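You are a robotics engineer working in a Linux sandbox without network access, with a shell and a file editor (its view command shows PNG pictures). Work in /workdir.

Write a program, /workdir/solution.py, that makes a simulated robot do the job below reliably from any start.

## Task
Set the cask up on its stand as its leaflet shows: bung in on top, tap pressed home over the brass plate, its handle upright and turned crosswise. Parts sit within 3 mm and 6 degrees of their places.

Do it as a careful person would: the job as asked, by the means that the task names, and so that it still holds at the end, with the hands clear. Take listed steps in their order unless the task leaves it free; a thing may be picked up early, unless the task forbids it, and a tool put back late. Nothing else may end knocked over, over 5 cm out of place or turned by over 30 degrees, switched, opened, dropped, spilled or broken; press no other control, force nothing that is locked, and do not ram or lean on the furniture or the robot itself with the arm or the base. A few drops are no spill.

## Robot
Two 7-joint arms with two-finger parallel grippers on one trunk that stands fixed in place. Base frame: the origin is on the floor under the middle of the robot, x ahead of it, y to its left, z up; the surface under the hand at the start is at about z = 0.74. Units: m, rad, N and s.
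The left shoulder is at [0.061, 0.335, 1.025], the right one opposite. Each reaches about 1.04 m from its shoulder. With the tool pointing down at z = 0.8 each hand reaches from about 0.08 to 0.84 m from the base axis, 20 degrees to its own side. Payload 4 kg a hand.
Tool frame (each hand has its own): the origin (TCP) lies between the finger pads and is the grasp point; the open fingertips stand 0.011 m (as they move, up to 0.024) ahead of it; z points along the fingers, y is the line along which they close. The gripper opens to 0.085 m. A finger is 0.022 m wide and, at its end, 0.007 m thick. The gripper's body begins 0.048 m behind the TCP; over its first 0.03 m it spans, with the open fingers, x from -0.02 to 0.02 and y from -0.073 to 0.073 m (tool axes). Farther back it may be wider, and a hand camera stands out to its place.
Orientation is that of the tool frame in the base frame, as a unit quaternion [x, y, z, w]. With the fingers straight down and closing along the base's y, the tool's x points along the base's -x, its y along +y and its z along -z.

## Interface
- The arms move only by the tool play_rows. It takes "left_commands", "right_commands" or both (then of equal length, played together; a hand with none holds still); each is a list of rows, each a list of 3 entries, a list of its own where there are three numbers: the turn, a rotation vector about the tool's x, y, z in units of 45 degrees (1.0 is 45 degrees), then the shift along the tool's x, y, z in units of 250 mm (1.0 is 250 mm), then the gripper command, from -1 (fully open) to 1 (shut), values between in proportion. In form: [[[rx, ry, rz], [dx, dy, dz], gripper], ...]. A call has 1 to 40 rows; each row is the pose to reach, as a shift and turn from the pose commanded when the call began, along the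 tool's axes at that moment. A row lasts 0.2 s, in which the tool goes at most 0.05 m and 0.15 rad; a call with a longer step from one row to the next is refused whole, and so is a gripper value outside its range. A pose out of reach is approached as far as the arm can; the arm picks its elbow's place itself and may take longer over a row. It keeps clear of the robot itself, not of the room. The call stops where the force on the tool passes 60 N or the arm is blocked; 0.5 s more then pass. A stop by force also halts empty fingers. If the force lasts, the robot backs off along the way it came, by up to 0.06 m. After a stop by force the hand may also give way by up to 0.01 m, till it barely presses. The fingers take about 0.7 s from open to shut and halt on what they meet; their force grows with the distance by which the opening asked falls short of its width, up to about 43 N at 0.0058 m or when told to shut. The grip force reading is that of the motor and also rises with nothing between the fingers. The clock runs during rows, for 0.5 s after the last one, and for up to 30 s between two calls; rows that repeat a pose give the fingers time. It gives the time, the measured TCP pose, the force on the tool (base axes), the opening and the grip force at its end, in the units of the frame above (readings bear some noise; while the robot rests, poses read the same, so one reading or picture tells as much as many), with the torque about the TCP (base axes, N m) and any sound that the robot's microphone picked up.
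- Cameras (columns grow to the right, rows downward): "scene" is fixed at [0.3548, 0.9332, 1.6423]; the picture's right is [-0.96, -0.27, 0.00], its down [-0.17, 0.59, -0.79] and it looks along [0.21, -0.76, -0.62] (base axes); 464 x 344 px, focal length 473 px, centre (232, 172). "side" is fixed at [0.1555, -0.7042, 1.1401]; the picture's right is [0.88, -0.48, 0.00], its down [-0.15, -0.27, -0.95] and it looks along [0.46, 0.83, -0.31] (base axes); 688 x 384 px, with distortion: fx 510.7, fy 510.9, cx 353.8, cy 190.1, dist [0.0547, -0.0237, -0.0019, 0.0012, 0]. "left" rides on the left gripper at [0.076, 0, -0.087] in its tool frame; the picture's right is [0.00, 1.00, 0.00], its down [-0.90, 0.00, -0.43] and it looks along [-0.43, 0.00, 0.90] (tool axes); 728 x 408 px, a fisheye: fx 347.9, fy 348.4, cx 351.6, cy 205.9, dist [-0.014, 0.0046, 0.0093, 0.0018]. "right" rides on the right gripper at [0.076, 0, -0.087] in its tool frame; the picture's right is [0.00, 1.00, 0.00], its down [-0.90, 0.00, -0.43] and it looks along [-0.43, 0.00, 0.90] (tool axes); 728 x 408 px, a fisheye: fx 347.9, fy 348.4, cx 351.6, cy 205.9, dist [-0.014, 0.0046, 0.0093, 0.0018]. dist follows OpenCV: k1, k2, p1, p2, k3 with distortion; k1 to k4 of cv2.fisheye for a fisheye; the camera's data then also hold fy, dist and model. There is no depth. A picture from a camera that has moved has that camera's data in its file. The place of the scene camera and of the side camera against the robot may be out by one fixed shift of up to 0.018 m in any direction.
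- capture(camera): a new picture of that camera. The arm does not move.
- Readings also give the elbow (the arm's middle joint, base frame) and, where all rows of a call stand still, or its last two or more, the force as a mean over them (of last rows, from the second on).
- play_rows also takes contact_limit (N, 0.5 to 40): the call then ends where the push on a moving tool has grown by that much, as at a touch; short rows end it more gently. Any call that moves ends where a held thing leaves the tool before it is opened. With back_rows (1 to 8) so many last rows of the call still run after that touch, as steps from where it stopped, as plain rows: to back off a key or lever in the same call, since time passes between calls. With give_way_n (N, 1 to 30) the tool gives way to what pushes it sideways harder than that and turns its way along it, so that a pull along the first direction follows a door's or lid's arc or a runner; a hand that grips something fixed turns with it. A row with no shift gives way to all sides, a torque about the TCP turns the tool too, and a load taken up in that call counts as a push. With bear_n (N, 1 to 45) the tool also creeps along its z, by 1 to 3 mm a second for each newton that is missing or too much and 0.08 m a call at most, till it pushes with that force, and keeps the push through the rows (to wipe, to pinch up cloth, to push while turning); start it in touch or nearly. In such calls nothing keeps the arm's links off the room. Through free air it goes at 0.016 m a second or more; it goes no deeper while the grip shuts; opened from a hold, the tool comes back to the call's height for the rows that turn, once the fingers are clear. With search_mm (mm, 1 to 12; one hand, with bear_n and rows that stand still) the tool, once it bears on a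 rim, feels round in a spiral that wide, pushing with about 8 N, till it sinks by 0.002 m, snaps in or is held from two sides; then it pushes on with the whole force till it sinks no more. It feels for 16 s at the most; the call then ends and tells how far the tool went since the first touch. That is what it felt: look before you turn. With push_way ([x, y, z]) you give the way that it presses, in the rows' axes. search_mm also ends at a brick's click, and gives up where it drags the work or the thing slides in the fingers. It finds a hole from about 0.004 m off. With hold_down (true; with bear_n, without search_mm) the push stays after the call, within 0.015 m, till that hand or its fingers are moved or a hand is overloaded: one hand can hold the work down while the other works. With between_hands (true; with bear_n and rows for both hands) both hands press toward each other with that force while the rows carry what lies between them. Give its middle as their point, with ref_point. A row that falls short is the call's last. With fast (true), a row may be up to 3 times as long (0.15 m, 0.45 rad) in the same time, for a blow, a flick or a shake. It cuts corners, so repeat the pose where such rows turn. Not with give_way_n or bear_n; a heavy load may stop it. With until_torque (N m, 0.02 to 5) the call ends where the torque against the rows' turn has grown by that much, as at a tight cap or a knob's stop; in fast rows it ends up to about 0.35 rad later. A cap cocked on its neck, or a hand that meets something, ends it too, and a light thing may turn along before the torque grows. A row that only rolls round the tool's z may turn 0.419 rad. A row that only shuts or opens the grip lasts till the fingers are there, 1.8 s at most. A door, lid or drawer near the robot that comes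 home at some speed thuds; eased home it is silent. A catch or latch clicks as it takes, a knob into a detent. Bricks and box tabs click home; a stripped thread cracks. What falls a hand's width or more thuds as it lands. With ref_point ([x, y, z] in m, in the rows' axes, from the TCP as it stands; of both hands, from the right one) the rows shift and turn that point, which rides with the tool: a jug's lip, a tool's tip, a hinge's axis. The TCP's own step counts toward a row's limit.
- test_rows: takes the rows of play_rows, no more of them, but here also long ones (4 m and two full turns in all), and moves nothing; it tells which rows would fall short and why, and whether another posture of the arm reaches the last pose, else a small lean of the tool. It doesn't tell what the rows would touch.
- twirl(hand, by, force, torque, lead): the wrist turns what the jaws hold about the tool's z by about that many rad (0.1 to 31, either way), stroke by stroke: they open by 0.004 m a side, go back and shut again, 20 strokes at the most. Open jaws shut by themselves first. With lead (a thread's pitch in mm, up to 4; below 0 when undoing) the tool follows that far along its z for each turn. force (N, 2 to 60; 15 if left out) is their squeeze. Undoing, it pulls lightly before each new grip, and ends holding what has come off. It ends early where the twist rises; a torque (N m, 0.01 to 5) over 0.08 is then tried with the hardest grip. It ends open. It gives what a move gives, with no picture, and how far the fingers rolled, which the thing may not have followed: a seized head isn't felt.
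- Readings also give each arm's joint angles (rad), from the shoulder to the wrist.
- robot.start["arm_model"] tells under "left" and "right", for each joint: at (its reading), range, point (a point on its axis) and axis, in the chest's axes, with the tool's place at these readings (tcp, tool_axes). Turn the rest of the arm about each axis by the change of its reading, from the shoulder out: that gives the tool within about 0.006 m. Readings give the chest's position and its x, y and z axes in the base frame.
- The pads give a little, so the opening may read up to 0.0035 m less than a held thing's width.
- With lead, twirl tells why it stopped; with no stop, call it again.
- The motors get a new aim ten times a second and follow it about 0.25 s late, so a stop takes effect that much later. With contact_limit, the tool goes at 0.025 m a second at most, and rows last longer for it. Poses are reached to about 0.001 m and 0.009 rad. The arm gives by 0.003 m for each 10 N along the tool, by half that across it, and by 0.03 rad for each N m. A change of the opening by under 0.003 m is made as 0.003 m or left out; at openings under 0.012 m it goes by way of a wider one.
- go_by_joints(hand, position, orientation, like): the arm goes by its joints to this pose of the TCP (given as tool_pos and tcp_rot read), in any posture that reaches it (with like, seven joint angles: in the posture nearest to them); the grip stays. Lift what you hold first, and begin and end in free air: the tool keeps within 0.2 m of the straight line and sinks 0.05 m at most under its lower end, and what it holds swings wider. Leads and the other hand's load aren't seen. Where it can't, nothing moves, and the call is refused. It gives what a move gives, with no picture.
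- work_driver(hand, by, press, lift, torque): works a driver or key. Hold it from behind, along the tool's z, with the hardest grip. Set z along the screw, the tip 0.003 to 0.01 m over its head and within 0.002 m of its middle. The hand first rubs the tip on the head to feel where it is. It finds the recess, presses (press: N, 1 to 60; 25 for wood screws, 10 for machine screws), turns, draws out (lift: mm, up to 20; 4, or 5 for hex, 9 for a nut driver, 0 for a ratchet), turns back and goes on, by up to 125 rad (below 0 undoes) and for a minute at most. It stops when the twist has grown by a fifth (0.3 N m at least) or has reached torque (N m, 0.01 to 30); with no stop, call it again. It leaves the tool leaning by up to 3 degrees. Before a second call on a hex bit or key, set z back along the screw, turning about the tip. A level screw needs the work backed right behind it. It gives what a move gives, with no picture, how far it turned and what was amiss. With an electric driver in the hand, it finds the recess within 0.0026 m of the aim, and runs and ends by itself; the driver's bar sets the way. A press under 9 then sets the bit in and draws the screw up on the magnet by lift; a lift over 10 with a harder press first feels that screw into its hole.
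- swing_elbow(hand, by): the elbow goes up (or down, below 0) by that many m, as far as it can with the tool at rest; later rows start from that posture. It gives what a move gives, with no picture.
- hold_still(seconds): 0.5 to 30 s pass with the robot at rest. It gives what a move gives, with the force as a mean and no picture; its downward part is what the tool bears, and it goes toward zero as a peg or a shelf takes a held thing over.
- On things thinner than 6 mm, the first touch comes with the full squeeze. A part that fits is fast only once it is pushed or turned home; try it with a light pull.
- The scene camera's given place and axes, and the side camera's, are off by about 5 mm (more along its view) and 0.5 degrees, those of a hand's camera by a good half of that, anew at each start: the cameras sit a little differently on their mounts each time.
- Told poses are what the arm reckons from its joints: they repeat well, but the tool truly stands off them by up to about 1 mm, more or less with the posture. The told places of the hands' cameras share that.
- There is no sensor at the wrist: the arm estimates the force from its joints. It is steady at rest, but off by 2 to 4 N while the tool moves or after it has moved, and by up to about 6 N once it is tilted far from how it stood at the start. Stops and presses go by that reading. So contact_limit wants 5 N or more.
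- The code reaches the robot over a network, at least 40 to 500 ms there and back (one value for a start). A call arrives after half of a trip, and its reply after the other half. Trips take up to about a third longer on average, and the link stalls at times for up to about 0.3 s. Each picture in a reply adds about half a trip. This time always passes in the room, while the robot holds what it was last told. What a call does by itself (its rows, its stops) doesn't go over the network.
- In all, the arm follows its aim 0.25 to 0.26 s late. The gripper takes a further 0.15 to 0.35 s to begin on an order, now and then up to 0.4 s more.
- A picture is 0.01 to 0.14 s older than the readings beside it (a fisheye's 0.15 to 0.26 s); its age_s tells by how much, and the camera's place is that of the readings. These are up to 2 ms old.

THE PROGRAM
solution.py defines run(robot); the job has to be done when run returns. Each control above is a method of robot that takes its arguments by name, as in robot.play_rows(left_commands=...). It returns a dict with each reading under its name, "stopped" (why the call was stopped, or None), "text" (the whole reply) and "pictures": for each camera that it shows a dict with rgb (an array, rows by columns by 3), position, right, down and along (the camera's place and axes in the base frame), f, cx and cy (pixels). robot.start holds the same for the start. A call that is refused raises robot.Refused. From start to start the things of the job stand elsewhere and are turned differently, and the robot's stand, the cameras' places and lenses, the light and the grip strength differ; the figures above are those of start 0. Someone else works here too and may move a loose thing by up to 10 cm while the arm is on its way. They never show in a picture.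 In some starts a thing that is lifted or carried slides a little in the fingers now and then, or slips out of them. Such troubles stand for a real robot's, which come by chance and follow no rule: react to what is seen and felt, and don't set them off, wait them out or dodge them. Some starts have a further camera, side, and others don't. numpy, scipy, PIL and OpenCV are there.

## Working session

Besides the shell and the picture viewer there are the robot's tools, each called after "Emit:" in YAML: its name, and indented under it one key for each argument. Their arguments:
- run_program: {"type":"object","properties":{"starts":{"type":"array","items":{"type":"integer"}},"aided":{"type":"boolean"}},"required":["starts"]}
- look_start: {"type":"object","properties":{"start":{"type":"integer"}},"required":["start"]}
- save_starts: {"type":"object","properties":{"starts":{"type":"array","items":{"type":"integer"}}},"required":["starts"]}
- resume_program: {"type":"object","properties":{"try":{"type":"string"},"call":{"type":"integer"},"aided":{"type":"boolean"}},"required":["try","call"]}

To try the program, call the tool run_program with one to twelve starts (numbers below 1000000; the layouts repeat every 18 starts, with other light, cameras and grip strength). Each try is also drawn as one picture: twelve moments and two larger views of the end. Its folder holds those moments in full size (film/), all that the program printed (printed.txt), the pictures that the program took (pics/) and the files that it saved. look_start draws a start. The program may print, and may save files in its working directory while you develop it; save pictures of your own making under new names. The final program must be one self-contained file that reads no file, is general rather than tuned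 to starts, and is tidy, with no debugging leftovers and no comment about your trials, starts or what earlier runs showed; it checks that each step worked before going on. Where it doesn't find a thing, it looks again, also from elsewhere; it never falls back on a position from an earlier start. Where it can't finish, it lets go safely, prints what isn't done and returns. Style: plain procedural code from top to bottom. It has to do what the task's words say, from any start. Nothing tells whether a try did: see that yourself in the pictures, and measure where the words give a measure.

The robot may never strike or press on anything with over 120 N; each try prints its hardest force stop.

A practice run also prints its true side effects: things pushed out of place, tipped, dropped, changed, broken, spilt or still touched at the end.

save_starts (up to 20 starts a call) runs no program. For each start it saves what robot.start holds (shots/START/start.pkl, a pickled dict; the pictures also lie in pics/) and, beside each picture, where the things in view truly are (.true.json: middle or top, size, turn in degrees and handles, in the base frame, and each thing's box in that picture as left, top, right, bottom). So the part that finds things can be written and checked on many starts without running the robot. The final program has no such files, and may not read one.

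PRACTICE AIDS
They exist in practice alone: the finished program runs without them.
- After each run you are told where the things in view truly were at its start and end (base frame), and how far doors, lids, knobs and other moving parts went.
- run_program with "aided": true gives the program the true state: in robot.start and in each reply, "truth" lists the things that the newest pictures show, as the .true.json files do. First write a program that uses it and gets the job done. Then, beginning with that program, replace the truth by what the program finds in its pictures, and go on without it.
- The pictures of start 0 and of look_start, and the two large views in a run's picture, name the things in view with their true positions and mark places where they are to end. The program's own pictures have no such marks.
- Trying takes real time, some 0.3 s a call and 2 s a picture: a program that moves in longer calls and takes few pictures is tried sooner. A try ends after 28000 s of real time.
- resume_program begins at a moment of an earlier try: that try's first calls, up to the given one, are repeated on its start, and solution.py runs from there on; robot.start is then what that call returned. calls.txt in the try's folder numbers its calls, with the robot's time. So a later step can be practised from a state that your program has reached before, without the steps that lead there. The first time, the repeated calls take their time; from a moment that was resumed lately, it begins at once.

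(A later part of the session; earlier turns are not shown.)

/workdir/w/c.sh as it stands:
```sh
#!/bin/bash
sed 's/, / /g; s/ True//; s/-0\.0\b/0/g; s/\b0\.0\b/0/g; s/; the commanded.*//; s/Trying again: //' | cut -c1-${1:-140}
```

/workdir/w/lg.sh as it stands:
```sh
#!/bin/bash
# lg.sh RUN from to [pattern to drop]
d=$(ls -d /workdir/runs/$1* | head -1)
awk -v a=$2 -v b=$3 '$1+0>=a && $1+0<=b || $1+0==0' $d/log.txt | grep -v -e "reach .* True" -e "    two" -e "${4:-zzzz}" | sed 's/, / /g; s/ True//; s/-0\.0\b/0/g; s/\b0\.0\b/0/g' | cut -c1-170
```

Emit:
run_program:
  starts: [46,47,48,49,51,52,53,54,62,63]
  aided: true

```text
start 46: the program ran to its end; ended at 999 s after 573 calls; force stops 0; side effects: none; picture: runs/054_start46/film.png
truly, at the start (base frame, m): cask cradle middle [0.589, -0.05, 0.781], turned -90.0 degrees; cask cradle middle [0.664, -0.05, 0.781], turned -90.0 degrees; small oak cask middle [0.559, 0.37, 0.803], turned -90.0 degrees; tap handle middle [0.572, -0.169, 0.775], turned 127.0 degrees; wooden bung middle [0.436, -0.174, 0.765], turned 91.0 degrees; wooden cask tap middle [0.47, -0.01, 0.761], turned -90.0 degrees; cask plinth middle [0.559, 0.15, 0.759], turned -90.0 degrees; cask work board middle [0.559, 0.15, 0.756], turned -90.0 degrees
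truly, at the end (base frame, m): cask cradle middle [0.549, 0.152, 0.786], turned -91.0 degrees; cask cradle middle [0.629, 0.151, 0.786], turned -90.0 degrees; small oak cask middle [0.588, 0.152, 0.848], turned -91.0 degrees; tap handle middle [0.501, 0.152, 0.852], turned -92.0 degrees; wooden bung middle [0.588, 0.151, 0.902], turned 144.0 degrees; wooden cask tap middle [0.51, 0.153, 0.848], turned -91.0 degrees; cask plinth middle [0.559, 0.152, 0.759], turned -90.0 degrees; cask work board middle [0.559, 0.15, 0.756], turned -90.0 degrees
Setback: the right arm was stopped: stopped in row 24 (right hand): the held thing left the tool; the commanded pose is now the measured one
The cask is set up.
998 s robot, 1020 s real, done 6 setbacks ['bung', 'bung', 'bung']

start 47: the program ran to its end; ended at 849 s after 563 calls; force stops 0; side effects: none; picture: runs/054_start47/film.png
truly, at the start (base frame, m): cask cradle middle [0.439, -0.2, 0.781], turned -90.0 degrees; cask cradle middle [0.514, -0.2, 0.781], turned -90.0 degrees; small oak cask middle [0.409, 0.22, 0.803], turned -90.0 degrees; tap handle middle [0.456, -0.345, 0.775], turned 94.0 degrees; wooden bung middle [0.553, -0.231, 0.765], turned 73.0 degrees; wooden cask tap middle [0.32, -0.16, 0.761], turned -90.0 degrees; cask plinth middle [0.409, 0.0, 0.759], turned -90.0 degrees; cask leaflet middle [0.718, -0.095, 0.873], turned -84.0 degrees; cask work board middle [0.409, 0.0, 0.756], turned -90.0 degrees
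truly, at the end (base frame, m): cask cradle middle [0.398, 0.001, 0.786], turned -90.0 degrees; cask cradle middle [0.478, 0.001, 0.786], turned -90.0 degrees; small oak cask middle [0.437, 0.001, 0.848], turned -90.0 degrees; tap handle middle [0.35, 0.0, 0.852], turned -90.0 degrees; wooden bung middle [0.437, 0.002, 0.901], turned 103.0 degrees; wooden cask tap middle [0.359, 0.0, 0.848], turned -90.0 degrees; cask leaflet middle [0.718, -0.095, 0.873], turned -84.0 degrees; sealed tea tin middle [0.454, 0.745, 0.751], turned -90.0 degrees; cask plinth middle [0.408, 0.0, 0.759], turned -90.0 degrees
Setback: the cask does not sit right
Setback: the bung is not where it was
The cask is set up.
849 s robot, 929 s real, done 6 setbacks ['cask', 'bung', 'bung', 'bung']

start 48: the program ran to its end; ended at 746 s after 471 calls; force stops 0; side effects: none; picture: runs/054_start48/film.png
truly, at the start (base frame, m): cask cradle middle [0.489, -0.1, 0.781], turned -90.0 degrees; cask cradle middle [0.564, -0.1, 0.781], turned -90.0 degrees; small oak cask middle [0.459, 0.32, 0.803], turned -90.0 degrees; tap handle middle [0.329, -0.17, 0.775], turned 121.0 degrees; wooden bung middle [0.381, -0.01, 0.765], turned -136.0 degrees; wooden cask tap middle [0.37, -0.06, 0.761], turned -90.0 degrees; cask plinth middle [0.459, 0.1, 0.759], turned -90.0 degrees; cask work board middle [0.459, 0.1, 0.756], turned -90.0 degrees; cask leaflet middle [0.81, 0.075, 0.873], turned -86.0 degrees
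truly, at the end (base frame, m): cask cradle middle [0.448, 0.1, 0.786], turned -90.0 degrees; cask cradle middle [0.528, 0.1, 0.786], turned -90.0 degrees; small oak cask middle [0.487, 0.1, 0.848], turned -90.0 degrees; tap handle middle [0.4, 0.1, 0.852], turned -91.0 degrees; wooden bung middle [0.488, 0.1, 0.902], turned -91.0 degrees; wooden cask tap middle [0.409, 0.1, 0.848], turned -90.0 degrees; cask plinth middle [0.458, 0.1, 0.759], turned -90.0 degrees
Setback: the cask does not sit right
The cask is set up.
746 s robot, 796 s real, done 6 setbacks ['cask']

start 49: the program ran to its end; ended at 821 s after 508 calls; force stops 0; side effects: none; picture: runs/054_start49/film.png
truly, at the start (base frame, m): cask cradle middle [0.589, -0.15, 0.781], turned -90.0 degrees; cask cradle middle [0.664, -0.15, 0.781], turned -90.0 degrees; small oak cask middle [0.559, 0.27, 0.803], turned -90.0 degrees; tap handle middle [0.629, -0.234, 0.775], turned -56.0 degrees; wooden bung middle [0.664, -0.056, 0.765], turned 64.0 degrees; wooden cask tap middle [0.47, -0.11, 0.761], turned -90.0 degrees; cask plinth middle [0.559, 0.05, 0.759], turned -90.0 degrees; cask work board middle [0.559, 0.05, 0.756], turned -90.0 degrees
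truly, at the end (base frame, m): cask cradle middle [0.547, 0.052, 0.786], turned -90.0 degrees; cask cradle middle [0.628, 0.051, 0.786], turned -90.0 degrees; small oak cask middle [0.588, 0.052, 0.848], turned -90.0 degrees; tap handle middle [0.5, 0.052, 0.852], turned 89.0 degrees; wooden bung middle [0.587, 0.051, 0.902], turned -71.0 degrees; wooden cask tap middle [0.51, 0.052, 0.848], turned -90.0 degrees
Setback: the right arm was stopped: stopped in row 4 (right hand): the held thing left the tool; the commanded pose is now the measured one
Setback: the cask does not sit right
The cask is set up.
821 s robot, 868 s real, done 6 setbacks ['second cradle', 'cask']

start 51: the program ran to its end; ended at 600 s after 442 calls; force stops 0; side effects: none; picture: runs/054_start51/film.png
truly, at the start (base frame, m): cask cradle middle [0.539, -0.15, 0.781], turned -90.0 degrees; cask cradle middle [0.614, -0.15, 0.781], turned -90.0 degrees; small oak cask middle [0.509, 0.27, 0.803], turned -90.0 degrees; tap handle middle [0.431, 0.149, 0.775], turned 13.0 degrees; wooden bung middle [0.364, -0.293, 0.765], turned 118.0 degrees; wooden cask tap middle [0.42, -0.11, 0.761], turned -90.0 degrees; cask plinth middle [0.509, 0.05, 0.759], turned -90.0 degrees; cask work board middle [0.509, 0.05, 0.756], turned -90.0 degrees; cask leaflet middle [0.856, -0.012, 0.873], turned -88.0 degrees
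truly, at the end (base frame, m): cask cradle middle [0.499, 0.051, 0.786], turned -90.0 degrees; cask cradle middle [0.579, 0.051, 0.786], turned -90.0 degrees; small oak cask middle [0.539, 0.051, 0.848], turned -90.0 degrees; tap handle middle [0.452, 0.051, 0.852], turned 90.0 degrees; wooden bung middle [0.54, 0.052, 0.902], turned 154.0 degrees; wooden cask tap middle [0.461, 0.051, 0.848], turned -90.0 degrees
Setback: the right arm was stopped: stopped in row 4 (right hand): the held thing left the tool; the commanded pose is now the measured one
The cask is set up.
600 s robot, 674 s real, done 6 setbacks ['second cradle']

start 52: the program ran to its end; ended at 933 s after 557 calls; force stops 0; side effects: none; picture: runs/054_start52/film.png
truly, at the start (base frame, m): cask cradle middle [0.539, -0.2, 0.781], turned -90.0 degrees; cask cradle middle [0.614, -0.2, 0.781], turned -90.0 degrees; small oak cask middle [0.509, 0.22, 0.803], turned -90.0 degrees; tap handle middle [0.401, -0.093, 0.775], turned -176.0 degrees; wooden bung middle [0.36, 0.019, 0.765], turned -85.0 degrees; wooden cask tap middle [0.42, -0.16, 0.761], turned -90.0 degrees; cask plinth middle [0.509, 0.0, 0.759], turned -90.0 degrees; cask work board middle [0.509, 0.0, 0.756], turned -90.0 degrees; cask leaflet middle [0.843, -0.055, 0.873], turned -94.0 degrees
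truly, at the end (base frame, m): cask cradle middle [0.498, 0.002, 0.786], turned -90.0 degrees; cask cradle middle [0.578, 0.002, 0.786], turned -90.0 degrees; small oak cask middle [0.537, 0.002, 0.848], turned -90.0 degrees; tap handle middle [0.45, 0.002, 0.852], turned -90.0 degrees; wooden bung middle [0.536, 0.001, 0.902], turned -41.0 degrees; wooden cask tap middle [0.459, 0.002, 0.848], turned -90.0 degrees; chocolate carton middle [0.434, 0.745, 0.75], turned -90.0 degrees
Setback: the cask does not sit right
Setback: the cask does not sit right
The cask is set up.
933 s robot, 976 s real, done 6 setbacks ['cask', 'cask']

start 53: the program ran to its end; ended at 910 s after 563 calls; force stops 0; side effects: none; picture: runs/054_start53/film.png
truly, at the start (base frame, m): cask cradle middle [0.589, -0.05, 0.781], turned -90.0 degrees; cask cradle middle [0.664, -0.05, 0.781], turned -90.0 degrees; small oak cask middle [0.559, 0.37, 0.803], turned -90.0 degrees; tap handle middle [0.494, -0.227, 0.775], turned 125.0 degrees; wooden bung middle [0.545, -0.129, 0.765], turned 125.0 degrees; wooden cask tap middle [0.47, -0.01, 0.761], turned -90.0 degrees; cask plinth middle [0.559, 0.15, 0.759], turned -90.0 degrees; cask work board middle [0.559, 0.15, 0.756], turned -90.0 degrees; cask leaflet middle [0.852, 0.051, 0.873], turned -92.0 degrees
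truly, at the end (base frame, m): cask cradle middle [0.549, 0.151, 0.786], turned -90.0 degrees; cask cradle middle [0.629, 0.151, 0.786], turned -90.0 degrees; small oak cask middle [0.59, 0.151, 0.848], turned -90.0 degrees; tap handle middle [0.503, 0.151, 0.852], turned -91.0 degrees; wooden bung middle [0.591, 0.149, 0.916], turned 102.0 degrees; wooden cask tap middle [0.512, 0.151, 0.848], turned -90.0 degrees; cask plinth middle [0.559, 0.151, 0.759], turned -90.0 degrees; cask work board middle [0.559, 0.15, 0.756], turned -90.0 degrees
Setback: the left arm was stopped: stopped in row 8 (left hand): the held thing left the tool; the commanded pose is now the measured one
Setback: the right arm was stopped: stopped in row 5 (right hand): the held thing left the tool; the commanded pose is now the measured one
Setback: the right arm was stopped: a pose is out of reach
Setback: the bung is not where it was
Setback: the left hand did not reach its pose
Setback: the left hand did not reach its pose
Setback: the left hand did not reach its pose
Setback: the left hand did not reach its pose
Setback: the left hand did not reach its pose
Setback: the left hand did not reach its pose
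Setback: the left hand did not reach its pose
Setback: the left hand did not reach its pose
Setback: the left hand did not reach its pose
Setback: the left hand did not reach its pose
Not done: bung, last check
910 s robot, 927 s real, done 5 setbacks ['bung', 'bung', 'bung', 'bung', 'bung', 'bung', 'bung', 'bung', 'bung', 'bung', 'bung', 'bung', 'bung', 'bung']

start 54: the program ran to its end; ended at 1343 s after 911 calls; force stops 0; side effects: none; picture: runs/054_start54/film.png
truly, at the start (base frame, m): cask cradle middle [0.589, -0.2, 0.781], turned -90.0 degrees; cask cradle middle [0.664, -0.2, 0.781], turned -90.0 degrees; small oak cask middle [0.559, 0.22, 0.803], turned -90.0 degrees; tap handle middle [0.421, 0.03, 0.775], turned -105.0 degrees; wooden bung middle [0.603, -0.286, 0.765], turned 48.0 degrees; wooden cask tap middle [0.47, -0.16, 0.761], turned -90.0 degrees; cask plinth middle [0.559, 0.0, 0.759], turned -90.0 degrees; cask work board middle [0.559, 0.0, 0.756], turned -90.0 degrees
truly, at the end (base frame, m): cask cradle middle [0.548, 0.002, 0.786], turned -90.0 degrees; cask cradle middle [0.628, 0.002, 0.786], turned -90.0 degrees; small oak cask middle [0.589, 0.002, 0.848], turned -90.0 degrees; tap handle middle [0.502, 0.002, 0.852], turned -90.0 degrees; wooden bung middle [0.59, 0.001, 0.902], turned 93.0 degrees; wooden cask tap middle [0.511, 0.002, 0.848], turned -90.0 degrees
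Setback: the right arm was stopped: stopped in row 4 (right hand): the held thing left the tool; the commanded pose is now the measured one
Setback: the cask does not sit right
Setback: the handle is not where it was
Setback: the cask does not sit right
Setback: the tap has not snapped home
Setback: the cask does not sit right
Setback: the right arm was stopped: stopped in row 24 (right hand): the held thing left the tool; the commanded pose is now the measured one
Setback: the cask does not sit right
The cask is set up.
1343 s robot, 1343 s real, done 6 setbacks ['second cradle', 'cask', 'cask', 'cask', 'tap', 'cask', 'handle', 'handle', 'handle', 'cask']

start 62: the program ran to its end; ended at 691 s after 501 calls; force stops 0; side effects: none; picture: runs/054_start62/film.png
truly, at the start (base frame, m): cask cradle middle [0.489, -0.1, 0.781], turned -90.0 degrees; cask cradle middle [0.564, -0.1, 0.781], turned -90.0 degrees; small oak cask middle [0.459, 0.32, 0.803], turned -90.0 degrees; tap handle middle [0.594, 0.061, 0.775], turned 59.0 degrees; wooden bung middle [0.558, -0.203, 0.765], turned 123.0 degrees; wooden cask tap middle [0.37, -0.06, 0.761], turned -90.0 degrees; cask plinth middle [0.459, 0.1, 0.759], turned -90.0 degrees; cask work board middle [0.459, 0.1, 0.756], turned -90.0 degrees; cask leaflet middle [0.831, 0.17, 0.873], turned -104.0 degrees
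truly, at the end (base frame, m): cask cradle middle [0.449, 0.101, 0.786], turned -90.0 degrees; cask cradle middle [0.529, 0.101, 0.786], turned -90.0 degrees; small oak cask middle [0.489, 0.101, 0.848], turned -90.0 degrees; tap handle middle [0.403, 0.101, 0.852], turned -91.0 degrees; wooden bung middle [0.489, 0.102, 0.902], turned -146.0 degrees; wooden cask tap middle [0.411, 0.101, 0.848], turned -90.0 degrees; cask plinth middle [0.459, 0.101, 0.759], turned -90.0 degrees
Setback: the right arm was stopped: stopped in row 4 (right hand): the held thing left the tool; the commanded pose is now the measured one
Setback: the cask does not sit right
The cask is set up.
691 s robot, 778 s real, done 6 setbacks ['first cradle', 'cask']

start 63: the program ran to its end; ended at 969 s after 603 calls; force stops 0; side effects: none; picture: runs/054_start63/film.png
truly, at the start (base frame, m): cask cradle middle [0.489, -0.25, 0.781], turned -90.0 degrees; cask cradle middle [0.564, -0.25, 0.781], turned -90.0 degrees; small oak cask middle [0.459, 0.17, 0.803], turned -90.0 degrees; tap handle middle [0.314, -0.067, 0.775], turned -109.0 degrees; wooden bung middle [0.605, -0.224, 0.765], turned -53.0 degrees; wooden cask tap middle [0.37, -0.21, 0.761], turned -90.0 degrees; cask plinth middle [0.459, -0.05, 0.759], turned -90.0 degrees; cask work board middle [0.459, -0.05, 0.756], turned -90.0 degrees; cask leaflet middle [0.827, 0.062, 0.873], turned -94.0 degrees
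truly, at the end (base frame, m): cask cradle middle [0.449, -0.049, 0.786], turned -90.0 degrees; cask cradle middle [0.529, -0.049, 0.786], turned -90.0 degrees; small oak cask middle [0.488, -0.049, 0.848], turned -90.0 degrees; tap handle middle [0.402, -0.049, 0.852], turned -91.0 degrees; wooden bung middle [0.488, -0.048, 0.902], turned -7.0 degrees; wooden cask tap middle [0.41, -0.049, 0.848], turned -90.0 degrees; cask plinth middle [0.458, -0.049, 0.759], turned -90.0 degrees; sealed tea tin middle [0.504, 0.695, 0.751], turned -90.0 degrees; chocolate carton middle [0.384, 0.695, 0.75], turned -90.0 degrees; cask work board middle [0.459, -0.05, 0.756], turned -90.0 degrees
Setback: the cask does not sit right
Setback: the cask does not sit right
Setback: the cask does not sit right
The cask is set up.
968 s robot, 1038 s real, done 6 setbacks ['cask', 'cask', 'cask']
```

```bash
cd /workdir; t=$(grep "SEATED handle" runs/054_start53/log.txt | head -1 | cut -d' ' -f1); w/lg.sh 054_start53 $t 920 | grep -v -e "refit plinth" -e "reach " -e ARM | w/c.sh 150 | head -75
```

```text
541   refit cask v[53 54] 0.94 d [-0.8 0 0.2] [0.1 0 -0.1] err [0.9 0.9 0.4] tilt 90
541   refit tap v[53 54] 0.95 d [-0.7 0.1 -0.2] [0.7 -0.1 -0.3] err [0.8 0 -0.6] tilt 90
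541   refit handle v[53 54] 0.87 d [0.1 -0.2 0.1] [-0.2 0.1 -0.2] err [0.7 0.9 -0.6] tilt 0
541 SEATED handle B [559 151] y-90 | cask[29 0 848] y-90 t90 tap[-49 1 848] y-90 t90 hand[-58 0 852] y-91 t0
541 MISFIT handle 0.3 mm 0.2 deg [0.1 -0.2 0.1]
546 plan bung 2s left open 48 hold [0 0 27.2] pick yaw 105 [0 0] goal yaw 15 [0.8 -0.1]
555   refit bung v[55] 1.00 d [-0.7 0.6 -0.2] [0 0.1 0] err [0.6 1.0 0] tilt 0
558   refit bung v[55 56] 0.98 d [0 0.2 -0.1] [0.1 -0.1 0] err [0.6 1.2 -0.1] tilt 0
562     !! 357 ['stopped in row 8 (left hand): the held thing left the tool
565 PRINT Setback: the left arm was stopped: stopped in row 8 (left hand): the held thing left the tool
565    at r [450.4 -328.9 1060.6] q[-0.5 0.3 -0.7 1.6 0.2 1.4 1.7] l [577.3 -13.8 921.9] q[0.3 1.0 -0.7 0.9 0.6 1.4 1.0]
593   refit bung v[57 58 59] False 0.18 d [0 0 0] [0 0 0] err [72.4 35.2 129.7] tilt 180
593   search bung: 0.91 (3 views 1s)
593 plan bung 6s right open 48 hold [3.6 0 26.9] pick yaw -181 [-6.3 4.9] goal yaw 0 [0.8 -10.1]
602   refit bung v[60] 0.82 d [0.4 0.4 -0.1] [0.1 0 0.2] err [2.6 -0.6 -10.5] tilt 180
606   refit bung v[60 61] 0.71 d [-0.2 0 -0.3] [0 0 0] err [2.4 -0.5 -10.8] tilt 180
611     !! 386 ['stopped in row 5 (right hand): the held thing left the tool
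614 PRINT Setback: the right arm was stopped: stopped in row 5 (right hand): the held thing left the tool
614    at r [518.5 -50.7 890.4] q[0.4 0.8 -0.3 1.3 0.2 1.2 -0.4] l [450.1 429.8 1060.0] q[-0.9 0.4 -0.9 1.5 0.3 1.4 1.9]
641   refit bung v[62 63 64] False 0.18 d [0 0 0] [0 0 0] err [1.7 12.3 98.5] tilt 180
641   search bung: 0.90 (3 views 1s)
641 plan bung 4s right open 48 hold [3.6 0 26.9] pick yaw -180 [-4.3 10.7] goal yaw 0 [0.8 -10.1]
649   refit bung v[65] 0.82 d [0.9 0.6 -0.1] [0.2 0.1 -0.1] err [2.0 -0.2 -11.0] tilt 180
652   refit bung v[65 66] 0.77 d [-0.4 -0.1 -0.6] [0.1 0 0] err [1.7 -0.3 -11.6] tilt 180
666   joints right [0.2 0.7 -0.6 1.0 0.4 1.5 1.2]
671   refit cask v[67] 0.98 d [0.2 0 -0.2] [-0.1 -0.1 0] err [1.0 0.9 0.2] tilt 90
671   grip v[67] 0.40 0s w 31.6 d [-5.0 0 1.9] [0 -11.0 0] err [2.9 0.6 -12.9] tilt 177
674 PRINT Setback: the right arm was stopped: a pose is out of reach
674    at r [575.3 108.7 1037.7] q[0.7 1.1 -0.7 0.1 0.7 1.9 2.4] l [449.9 429.9 1060.0] q[-0.9 0.4 -0.9 1.5 0.3 1.4 1.9]
684   grip v[68] 0.47 0s w 31.6 d [5.0 0.3 -6.8] [0 0.7 0] err [2.3 3.4 -6.6] tilt 168
694   advance right gone 8.4 of 12.0 lag [0.3 0 -4.0] F [2.2 0.2 4.3] moved [0.1 0.4 -8.4]
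700   refit bung v[69] False 0.55 d [0 0 0] [0 0 0] err [1.4 0.4 0] tilt 180
700 PRINT Setback: the bung is not where it was
700    at r [498.6 8.6 834.9] q[0.5 0.8 -0.4 1.4 0.3 1.0 -0.1] l [450.0 429.8 1060.0] q[-0.9 0.4 -0.9 1.5 0.3 1.4 1.9]
725   refit bung v[70 71 72] False 0.69 d [0 0 0] [0 0 0] err [1.4 0.4 0] tilt 180
725   search bung: 0.94 (3 views 1s)
725 plan bung 6s right open 48 hold [-2.6 2.6 26.9] pick yaw -45 [-8.1 -6.8] goal yaw 0 [0.7 -10.2]
737   refit bung v[73] 0.85 d [-0.1 0.3 0] [0 0 0] err [1.1 0.9 -11.3] tilt 180
740   refit bung v[73 74] 0.80 d [0.1 -0.2 -0.4] [0.1 0 0] err [1.2 0.7 -11.6] tilt 180
752   refit cask v[75] 0.99 d [-0.3 -0.2 0.1] [0 0 0] err [0.8 0.8 0.2] tilt 90
752   grip v[75] 0.58 0s w 31.1 d [0.1 -0.1 6.3] [0 0.7 0] err [1.3 0.8 -13.7] tilt 179
762   refit cask v[75 76] 0.96 d [0.2 0.1 -0.1] [0 0.1 0] err [0.9 0.9 0.2] tilt 90
764   refit cask v[77] 0.97 d [0.3 0.7 -0.1] [0 0 0] err [1.2 1.6 0.1] tilt 90
764   grip v[76 77] 0.50 1s w 31.1 d [0.4 0.1 -1.6] [0 -1.5 0] err [1.5 0.7 -11.7] tilt 179
776   advance right gone 16.2 of 20.0 lag [0.3 0 -4.3] F [1.0 0.9 5.6] moved [0.1 0.8 -16.2]
791   refit cask v[78 79] 0.98 d [0.5 0 0.1] [0 -0.2 0.1] err [1.4 -0.1 0.3] tilt 90
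791   refit bung v[78 79] 0.61 d [-0.7 -0.5 0.7] [0.1 -0.1 0] err [1.4 0.7 -13.0] tilt 179
791 SEATED bung B [559 151] y-90 | cask[29 1 848] y-90 t90 tap[-49 0 848] y-90 t90 hand[-58 0 852] y-91 t0 bung[28 -1 916] y101 t179
800    at r [449.0 -330.2 1061.2] q[-0.6 0.3 -0.9 1.6 0.2 1.4 1.7] l [588.5 149.7 954.0] q[-0.1 0.8 -0.9 1.2 0.7 1.4 2.0]
806   joints left [-0.9 0.4 -0.9 1.5 0.3 1.4 1.9]
812    at r [449.1 -330.0 1061.2] q[-0.6 0.3 -0.9 1.6 0.2 1.4 1.7] l [588.3 150.1 954.1] q[0 0.7 -0.7 1.2 0.4 1.3 2.2]
818   joints left [-0.6 0.3 -0.5 1.6 0.1 1.4 2.0]
824    at r [449.1 -330.0 1061.1] q[-0.6 0.3 -0.9 1.6 0.2 1.4 1.7] l [588.1 149.3 954.1] q[0 0.7 -0.7 1.2 0.4 1.3 2.2]
830   joints left [-0.6 0.3 -0.5 1.5 0.1 1.4 2.0]
836    at r [449.0 -330.0 1061.2] q[-0.6 0.3 -0.9 1.6 0.2 1.4 1.7] l [588.6 149.9 954.3] q[0 0.7 -0.6 1.2 0.4 1.3 2.2]
841   joints left [-0.6 0.3 -0.5 1.6 0.1 1.3 2.0]
847    at r [449.0 -330.0 1061.2] q[-0.6 0.3 -0.9 1.6 0.2 1.4 1.7] l [588.7 149.3 954.0] q[0 0.7 -0.7 1.2 0.4 1.3 2.2]
852   joints left [-0.6 0.3 -0.5 1.6 0.1 1.4 2.0]
858    at r [449.1 -330.0 1061.2] q[-0.6 0.3 -0.9 1.6 0.2 1.4 1.7] l [588.2 149.6 954.3] q[0 0.7 -0.7 1.2 0.4 1.3 2.2]
864   joints left [-0.6 0.3 -0.5 1.6 0.1 1.4 2.0]
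870    at r [449.1 -330.0 1061.2] q[-0.6 0.3 -0.9 1.6 0.2 1.4 1.7] l [588.5 149.9 954.2] q[0 0.7 -0.6 1.2 0.4 1.3 2.2]
875   joints left [-0.6 0.3 -0.5 1.6 0.1 1.4 2.0]
881    at r [449.1 -330.0 1061.2] q[-0.6 0.3 -0.9 1.6 0.2 1.4 1.7] l [588.6 149.4 954.3] q[0 0.8 -0.7 1.2 0.4 1.3 2.2]
887   joints left [-0.6 0.3 -0.5 1.6 0.1 1.4 2.0]
892    at r [449.1 -330.0 1061.1] q[-0.6 0.3 -0.9 1.6 0.2 1.4 1.7] l [588.4 149.1 954.1] q[0 0.7 -0.7 1.2 0.4 1.3 2.2]
898   joints left [-0.6 0.3 -0.5 1.6 0.1 1.4 2.0]
904    at r [449.1 -330.0 1061.2] q[-0.6 0.3 -0.9 1.6 0.2 1.4 1.7] l [588.2 149.6 954.1] q[0 0.7 -0.6 1.2 0.4 1.3 2.2]
909   joints left [-0.6 0.3 -0.5 1.6 0.1 1.3 2.0]
910 PRINT Not done: bung last check
910 PRINT 910 s robot 927 s real done 5 setbacks ['bung' 'bung' 'bung' 'bung' 'bung' 'bung' 'bung' 'bung' 'bung' 'bung' 'bung' 'bung' 'bung' 'bung']
```

```bash
cd /workdir; ls; wc -l src/*.py; cat src/d_search.py
```

```text
pics
runs
shots
solution.py
src
src_022
src_029
src_035
src_049
src_051
start0
w
  100 src/a_geom.py
  230 src/b_shapes.py
  158 src/c_vision.py
  207 src/d_search.py
  182 src/e_motion.py
  131 src/f_room.py
  121 src/g_find.py
  266 src/h_grasp.py
  347 src/i_fit.py
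  152 src/j_cask.py
  125 src/k_main.py
 2019 total


# ---------------------------------------------------------------- searching

UPRIGHT, ON_BACK, ON_SIDE, UPENDED = np.eye(4), turn(Y, -90), turn(X, 90), turn(X, 180)
# the ways in which a part can lie: orientation, the height of its origin, the span of distinct yaws
RESTS = {
    'board': [(UPRIGHT, 0.005, 20)],
    'leaflet': [(UPRIGHT, 0.0, 50)],
    'plinth': [(UPRIGHT, 0.019, 90)],
    'cask': [(UPRIGHT, 0.0534, 180)],
    'cradle': [(UPRIGHT, 0.031, 180), (ON_SIDE, 0.05, 360), (ON_BACK, 0.006, 360), (UPENDED, 0.031, 180)],
    'tap': [(UPRIGHT, 0.011, 360), (ON_SIDE, 0.011, 360), (ON_BACK, 0.029, 180)],
    'handle': [(UPRIGHT, 0.025, 180), (ON_BACK, 0.006, 360), (turn(X, 66), 0.0135, 360), (ON_SIDE, 0.018, 360),
               (UPENDED, 0.025, 180)],
    'bung': [(UPRIGHT, 0.015, 1), (ON_BACK, 0.016, 360), (turn(Y, -63), 0.0146, 360), (UPENDED, 0.015, 1)],
}


def ground(points):
    """The height of the table, board or plinth under points."""
    height = np.full(points.shape[:-1], TABLE)
    for name, half in (('board', (0.165, 0.385, 0.005)), ('plinth', (0.105, 0.07, 0.009))):
        if name in world:
            local = apply(inverse(world[name]), points)
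            height[(np.abs(local[..., :2]) < half[:2]).all(-1)] += 2 * half[2]
    return height


def prepare(view):
    """Adds to a view what searching needs: edge strength and direction, busy spots, the board's green."""
    if 'green' in view:
        return
    image = cv2.GaussianBlur(view['image'], (0, 0), 0.6)
    dx, dy = (cv2.Sobel(image, -1, *order) / 8 for order in ((1, 0), (0, 1)))
    xx, yy, xy = (dx * dx).sum(2), (dy * dy).sum(2), (dx * dy).sum(2)
    strength = np.clip((np.sqrt(xx + yy) / (image.mean(2) + 40) - 0.012) / 0.04, 0, 1)
    angle = np.arctan2(2 * xy, xx - yy) / 2
    total, cosine, sine = (cv2.blur(strength * part, (61, 61)) for part in (1, np.cos(2 * angle), np.sin(2 * angle)))
    colours = view['image'][::6, ::6].reshape(-1, 3) + 10
    colours = colours[(colours[:, 1] > min(70, colours[:, 1].mean())) & (colours[:, 1] < 262)]
    warmth = colours[:, 0] / colours[:, 1]
    view.update(strength=strength, angle=angle, busy=total - np.hypot(cosine, sine) > 0.03,
                green=np.median(colours[warmth <= np.percentile(warmth, 15)], 0))


def edge_maps(view, spread):
    """For eight directions, how near each pixel is to an edge that faces that way."""
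    if ('edges', spread) not in view:
        disc = cv2.getStructuringElement(cv2.MORPH_ELLIPSE, (2 * spread - 1,) * 2)
        maps = [view['strength'] * np.cos(view['angle'] - k * np.pi / 8) ** 10 for k in range(8)]
        maps = np.stack([cv2.blur(cv2.dilate(one, disc), (3, 3)) for one in maps])
        view['edges', spread] = (100 * (maps - 0.4 * np.roll(maps, 4, 0))).astype(np.int8)
    return view['edges', spread]


def might_be(view, name, points):
    """Whether the picture shows that part's kind of wood at points, judged against the green board."""
    prepare(view)
    column, row = np.clip(project(view, points).round().astype(int), 0, np.array(view['busy'].shape[::-1]) - 1).T
    red, green, _ = np.log((view['image'][row, column] + 10) / view['green']).T
    if kind(name) in ('board', 'leaflet'):
        return np.ones(len(points), bool)
    dark = (red - green > 0.12) & (green < 0.2)
    wood = dark if kind(name) in ('plinth', 'cradle', 'handle') else (red - green > 0.06) | (green > 0.2)
    return wood & (view['busy'][row, column] | (SIZE[kind(name)] > 0.07))


def score_places(view, name, orientation, places, step):
    """How well the part's outline meets the picture's edges at each of some neighbouring places."""
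    middle, eye = places.mean(0), camera(view)[:3, 3]
    pose = placed(orientation, middle)
    points, tangents = outline(name, apply(inverse(pose), eye))
    every = 1 + len(points) // 70
    points, tangents = apply(pose, points[::every]), tangents[::every] @ pose[:3, :3].T
    total = len(points)
    if SIZE[kind(name)] > 0.1:
        free = in_sight(view, points, name)
        points, tangents = points[free], tangents[free]
    if len(points) < 10:
        return 0
    pixels, normals = normals_at(view, points, tangents)
    slopes = np.stack([project(view, points + 0.01 * a) - project(view, points - 0.01 * a) for a in (X, Y, Z)])
    pixels = (pixels + np.tensordot((places - middle) / 0.02, slopes, 1)).round().astype(int)
    spread = int(np.clip(0.55 * step * view['focal'][0] / np.linalg.norm(eye - middle) + 1, 2, 6))
    maps = edge_maps(view, spread)
    facing = np.round(np.arctan2(normals[:, 1], normals[:, 0]) * 8 / np.pi).astype(int) % 8
    inside = (pixels >= 0).all(-1) & (pixels < maps.shape[:0:-1]).all(-1)
    pixels *= inside[..., None]
    hits = maps[facing, pixels[..., 1], pixels[..., 0]] * inside
    return hits.sum(1, dtype=float) / (100 * max(len(points), total / 2))


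def candidates(views, name, rest, low, high):
    """The most promising poses of a part lying in one way within a rectangle, best first."""
    orientation, height, span = rest
    step = float(np.clip(SIZE[kind(name)] / 11, 0.003, 0.008))
    grid = np.stack(np.meshgrid(np.arange(low[0], high[0], step), np.arange(low[1], high[1], step), [0.0]), -1)
    places = grid.reshape(-1, 3)
    small = SIZE[kind(name)] < 0.1
    places[:, 2] = height + (ground(places) if small else TABLE)
    wood = np.array([might_be(view, name, places) for view in views])
    framed = np.array([in_frame(view, project(view, places)) for view in views])
    keep = (wood & framed).sum(0) > 0.4 * framed.sum(0)
    places, wood, seen = places[keep], wood[:, keep], framed[:, keep]
    if small and len(places):
        seen = np.array([in_sight(view, places, name) for view in views])
    keep = (wood & seen).sum(0) > 0.7 * seen.sum(0)
    places, seen = places[keep], seen[:, keep]
    count = int(np.ceil(np.radians(span) * SIZE[kind(name)] / (2 * step)))
    turns = [turn(Z, span * ((k + 0.5) / count - 0.5)) @ orientation for k in range(count)]
    scores = np.zeros((count, len(places)))
    tiles = np.unique(places[:, :2] // (16 * step), axis=0, return_inverse=True)[1].ravel()
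    for tile in np.unique(tiles):
        here = np.flatnonzero(tiles == tile)
        away = vec(*[np.linalg.norm(camera(view)[:3, 3] - places[here[0]]) for view in views])
        best = np.argsort(-seen[:, here].mean(1) / away)[:4]
        for view, visible in zip([views[i] for i in best], seen[best][:, here]):
            if visible.any():
                for k in range(count):
                    scores[k, here] += visible * score_places(view, name, turns[k], places[here], step)
        scores[:, here] /= seen[best][:, here].sum(0) + 0.3
    found = []
    while len(found) < 5 and scores.size and scores.max() > 0.15:
        k, best = np.unravel_index(scores.argmax(), scores.shape)
        found.append((scores[k, best], placed(turns[k], places[best])))
        alike = np.abs(np.arange(count) - k) <= count // 8 + 1
        scores[np.ix_(alike, np.linalg.norm(places - places[best], axis=1) < 0.012)] = 0
    return found


def overlap(name):
    """How deep a part, as it stands in world, reaches into another."""
    points = apply(world[name], EDGES[kind(name)][:, :3])
    return -min([distance(thing, apply(inverse(pose), points)).min()
                 for thing, pose in world.items() if thing != name] + [0])


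def search(views, name, low, high, enough=0.75, askew=False):
    """Looks for a part within a rectangle of the table. Sets its pose and returns the fit's support, or 0.

    With askew, it may also lie propped against something.
    """
    before = world.pop(name, None)
    best, best_pose = 0.5, None
    groups = [[rest] for rest in RESTS[kind(name)]]
    if askew and name != 'cask':
        groups += [[(turn(axis, angle) @ orientation, height + 0.003, 360) for axis in (X, Y) for angle in (20, -20)]
                   for orientation, height, _ in RESTS[kind(name)]]
    for group in groups if views else ():
        found = [one for rest in group for one in candidates(views, name, rest, low, high)]
        found = sorted(found, key=lambda one: -one[0])[:8]
        for score, world[name] in found:
            if score > 0.7 * found[0][0]:
                support = fit(views, {name: loose(5, 0.3, 0.3, 8)}, (6, 4, 3, 2))[name] if len(group) == 1 else 0
                if support < enough:
                    support = fit(views, {name: loose(4, 3, 8, 8)}, (6, 4, 3, 2, 2))[name] - 0.03
                support *= min(1, points_shown(views, name) / 90)
                if support > best and overlap(name) < 0.004:
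                    best, best_pose = support, world[name]
        world.pop(name, None)
        if best > enough:
            break
    if best_pose is not None or before is not None:
        world[name] = before if best_pose is None else best_pose
    return best if best_pose is not None else 0


def find_roll(views):
    """Rolls the cask's pose till its bung hole lies on the dark spot, or out of sight. Returns whether it did."""
    spots = vec(*[(x, 0, 0.055) for x in (0, 0.005, -0.005, 0.016, -0.016)], (0, 0.006, 0.0547), (0, -0.006, 0.0547))
    shades = {}
    for angle in range(-180, 180, 3):
        pose = world['cask'] @ turn(X, angle)
        points, seen = apply(pose, spots), []
        for view in views:
            facing = unit(camera(view)[:3, 3] - points[0]) @ pose[:3, 2] > 0.3
            if facing and in_sight(view, points, 'cask').all():
                column, row = project(view, points).round().astype(int).T
                red = view['image'][row, column, 0]
                seen.append(red[[0, 1, 2, 5, 6]].mean() / (red[3:5].min() + 1))
        if seen:
            shades[angle] = np.mean(seen)
    dark = [a for a in shades if shades[a] < min(0.65, min(shades.values()) + 0.08)]
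    change = min(dark, key=lambda a: abs(a - np.median(dark)), default=0)
    if all(angle in shades for angle in range(-12, 13, 3)) and min(shades.values()) > 0.8:
        change = np.median(list(shades)) + 180
    if abs(change) <= (3 if 0 in shades else 24):
        return False
    world['cask'] = world['cask'] @ turn(X, change)
    return True


def refit(views, name, freedom, enough=0.55):
    """Corrects a part's pose from pictures. Returns False, changing nothing, if it is not there."""
    before, results = world[name], []
    for spans in ((5, 3, 2, 2), (14, 10, 6, 4, 2, 2)):
        world[name] = before
        support = fit(views, {name: freedom}, spans)[name]
        if name == 'cask' and support > 0.4 and 'bung' not in done and find_roll(views):
            support = fit(views, {name: freedom}, (4, 3, 2, 2))[name]
        results.append((support - 0.02 * len(results), world[name]))
        if support > 0.85:
            break
    support, pose = max(results, key=lambda result: result[0])
    world[name] = pose if support > enough else before
    return support > enough
```

```bash
cd /workdir; cat src/g_find.py; cat src/k_main.py
```

```text
# ---------------------------------------------------------------- looking round

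# where the board keeps its large parts; they are looked for there first
LAID_OUT = {'cask': (0, 0.22), 'first cradle': (0.105, -0.2), 'second cradle': (0.03, -0.2), 'tap': (-0.089, -0.16)}


def look_at(hand, target, yaw, lean, away):
    """A list with one picture of the target, or an empty one if the hand cannot get there."""
    pose = viewpoint(target, yaw, lean, away)
    park(other(hand))
    while room_for(hand, pose) < 0.025 and pose[2, 3] < 1.1:
        pose = shift(0, 0, 0.02) @ pose
    way = route(hand, aim[hand], pose)
    if not reachable(hand, way):
        return []
    move(hand, *way)
    return [look(hand)]


def look_round(target, away):
    """Pictures of a spot from three sides, as far as the arms reach."""
    nearer = next(iter(held), 'right' if target[1] < world['board'][1, 3] + 0.1 else 'left')
    views = []
    for hand in (nearer, other(nearer)):
        for yaw, lean in sorted(((15, 5), (95, 0), (175, -15)),
                                key=lambda v: abs(v[0] - abs(wrist_yaw(hand, aim[hand])))):
            views += look_at(hand, target, yaw * SIDE[hand], lean, away)
        if len(views) > 1:
            break
    return views


def on_board(x, y, z=0.015):
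    return apply(world['board'], vec(x, y, z))


def find(name, views=(), near=None):
    """Finds a part: in the given pictures, then in new ones near its last place, then all over the table."""
    spots = [on_board(x, y) for x, y in ((0, -0.26), (0, 0.26), (0, 0), (0.15, -0.42), (0.15, 0.42))]
    if near is not None:
        spots = [near] + sorted(spots, key=lambda spot: np.linalg.norm(spot - near))
    best = 0, world.get(name)
    for spot in spots:
        views = list(views) or look_round(vec(*spot[:2], 0.77), 0.32)
        support = search(views, name, spot - (0.24, 0.17, 0), spot + (0.24, 0.17, 0))
        if support < 0.72 and spot is near:
            support = search(views, name, spot - 0.06, spot + 0.06, askew=True) or support
        if 0 < support < 0.72:
            middle = world[name][:3, 3]
            views = look_round(middle, 0.22)
            support = search(views, name, middle - 0.025, middle + 0.025, askew=True)
        if support > best[0]:
            best = support, world[name]
        if support > 0.72:
            if name == 'cask':
                refit(views, name, loose(3, 1, 5, 3))
            return
        views = ()
    if best[1] is not None:
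        world[name] = best[1]
    if best[0] < 0.6:
        raise Trouble('the %s is nowhere to be seen' % name)


def find_board():
    """Finds the board with the plinth on it, from above."""
    for x, height in ((0.37, 1.09), (0.3, 1.12), (0.45, 1.1)):
        drive({hand: [shift(x, 0.05 + 0.19 * side, height) @ turn(Z, 8 * side) @ DOWN]
               for hand, side in SIDE.items()})
        views = [look(hand) for hand in SIDE]
        if search(views, 'plinth', (0.25, -0.25), (0.75, 0.35), 0.5):
            middle = world['plinth'][:3, 3]
            if any(search(views, 'board', middle - span, middle + span, 0.5) for span in (0.02, 0.12)):
                return views
    raise Trouble('the board and the plinth are nowhere to be seen')


def calibrate(hand, views):
    """Corrects a hand camera's mount from its pictures of the plinth and the board."""
    own = [view for view in views if view['hand'] == hand]
    for name, height in (('board', 0.005), ('plinth', 0.019)):
        world[name] = shift(*world[name][:2, 3], TABLE + height) @ turn(Z, heading(world[name]))
    fit(own, {'plinth': loose(5, 0, 0, 2), 'board': loose(5, 0.3, 0, 2)}, (12, 9, 6, 4, 3, 2, 2), remount=hand)


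def find_leaflet(views):
    """Finds the leaflet, which stands behind the board, so that the hands can keep clear of it."""
    for hand in SIDE:
        if search(views, 'leaflet', on_board(0.18, -0.25), on_board(0.36, 0.25), 0.6) > 0.6:
            return
        world.pop('leaflet', None)
        views = views + look_at(hand, on_board(0.22, 0.1 * SIDE[hand], 0.1), 0, 35, 0.42)
    search(views, 'leaflet', on_board(0.16, -0.4), on_board(0.5, 0.4), 0.6)


def survey():
    """Calibrates both hand cameras and finds every part."""
    views = find_board()
    for hand, x, y, yaw, lean, away in (
            ('left', 0.06, 0.1, 10, 20, 0.42), ('left', 0, 0.04, 90, 0, 0.3), ('left', 0, 0.04, 170, -10, 0.3),
            ('right', 0.06, -0.16, -10, 20, 0.4), ('right', 0.02, -0.22, -90, 0, 0.33),
            ('right', 0.06, -0.22, -180, -15, 0.33), ('right', 0, 0, -170, -10, 0.26),
            ('right', 0, 0, -90, 0, 0.26), ('right', 0, 0, -10, 0, 0.26)):
        views += look_at(hand, on_board(x, y), yaw, lean, away)
    calibrate('left', views)
    by_left = world['plinth']
    calibrate('right', views)
    offset = world['plinth'][:3, 3] - by_left[:3, 3]
    bias['left'], aim['left'] = bias['left'] + offset, shift(offset) @ aim['left']
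    find_leaflet(views)
    missing = [name for name, place in LAID_OUT.items()
               if search(views, name, on_board(*place) - 0.012, on_board(*place) + 0.012) < 0.7]
    for name in missing:
        world.pop(name, None)
    for name in missing + ['bung', 'handle']:
        if search(views, name, on_board(-0.2, -0.42), on_board(0.2, 0.42)) < 0.72:
            doubted.add(name)
    if 'cask' in world:
        refit(views, 'cask', loose(3, 1, 5, 3))


# ---------------------------------------------------------------- the job

def back_off():
    """Frees both hands from whatever they were doing. A part stays held only where it hangs free."""
    for hand in SIDE:
        if hand in held:
            name, _, span = held[hand]
            jaws(hand, 0)
            if abs(width(hand) - span) > 0.004 or is_engaged(name):
                doubted.add(held.pop(hand)[0])
        if hand not in held and asked[hand] == 0:
            jaws(hand, min(WIDE, width(hand) + 0.009))
        elif asked[hand] == RIM:
            jaws(hand, RIM - 0.016)
        if tool(hand)[2, 3] < 0.95:
            drive({hand: [tool(hand) @ shift(0, 0, -0.04)]}, pace=0.01)
        off, angle = apart(aim[hand], tool(hand))
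        if off > 0.003 or angle > 1.2:    # in free air a hand stands where the robot last sent it
            aim[hand] = tool(hand)


def find_in_place(views, name):
    """Looks for a part in its place, where it may stand out or be turned. Returns whether it is there."""
    axis, outs = (X, np.arange(-0.04, 0.041, 0.008)) if name == 'cask' else (ENTRY[kind(name)][0], (0, 0.008))
    best = 0, world[name]
    for out, angle in product(outs, range(0, 180, 20) if name in ('tap', 'handle') else (0,)):
        world[name] = seat(name) @ shift(-out * axis) @ turn(axis, angle)
        best = max(best, (fit(views, {name: loose(2, 3, 4, 6)}, (9, 6, 4, 2, 2))[name], world[name]),
                   key=lambda result: result[0])
    world[name] = best[1]
    return refit(views, name, loose(1, 1, 3, 2), 0.7)


def review(name):
    """Finds a part again whose place is in doubt: in its place, where it was, or elsewhere."""
    if name not in world:
        find(name)
        return
    last = world[name]
    views = look_round(vec(*last[:2, 3], min(last[2, 3], 0.8)), 0.28)
    if name in STEPS and np.linalg.norm(last[:3, 3] - seat(name)[:3, 3]) < 0.08:
        for host in ('plinth', 'cask', 'tap'):
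            if host != name and (host == 'plinth' or host in done):
                refit(views, host, loose(5, 1, 0.1 if host == 'plinth' else 3, 3))
        if find_in_place(views, name):
            if not is_seated(name):
                done.pop(name, None)
            return
    world[name] = last
    done.pop(name, None)
    if not refit(views, name, loose(3, 1, 2, 4), 0.72):
        find(name, views, last[:3, 3])


def next_step():
    """Does what is due. Returns whether the whole job was seen to be done."""
    for hand in SIDE:
        if hand not in held:
            park(hand)
    if not all(name in world or name in doubted for name in STEPS):
        survey()
    for name, (host, _) in STEPS.items():
        if name in done and name != 'cask':
            world[name] = world[host] @ done[name]
    for name in ('plinth', *STEPS):
        if name in doubted:
            review(name)
            doubted.discard(name)
    for hand in list(held):
        put_away(hand)
    waiting = [name for name in STEPS if name not in done]
    strays = [name for name in waiting[1:] if name != 'cask' and not is_engaged(name)
              and ground(world[name][None, :3, 3])[0] > TABLE + 0.02]
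    if strays:
        set_aside(strays[0])
    elif not waiting:
        inspect()
        return True
    elif awaits_press('tap'):
        if 'tap' not in snapped:
            press_tap()
        tick_off('tap')
        inspect()
    elif awaits_press('bung'):
        press_bung()
    elif waiting[0] == 'cask':
        carry_cask()
    else:
        fit_part(waiting[0])
    return False


def attempt(action, *arguments):
    """Returns what an action returns; after a trouble, it frees the hands and returns None."""
    try:
        return action(*arguments)
    except Exception as trouble:
        print('Setback:', trouble)
        setbacks.append(due())
    with suppress(robot.Refused):
        back_off()
    return None


def run(interface):
    global robot
    robot = interface
    note(robot.start)
    for hand in SIDE:
        bias[hand], mount[hand], asked[hand] = np.zeros(3), np.eye(4), WIDE
        aim[hand] = tool(hand)
    for _ in range(60):
        finished = attempt(next_step)
        if finished or setbacks.count(due()) > 13:
            break
    for hand in list(held):
        attempt(put_away, hand)
    for hand in SIDE:
        attempt(park, hand)
    left_over = [name for name in STEPS if name not in done] + ['last check'] * (not finished)
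    if 'tap' in done and 'tap' not in snapped:
        left_over.append('pressing the tap till it snaps')
    print('Not done: ' + ', '.join(left_over) if left_over else 'The cask is set up.')
```

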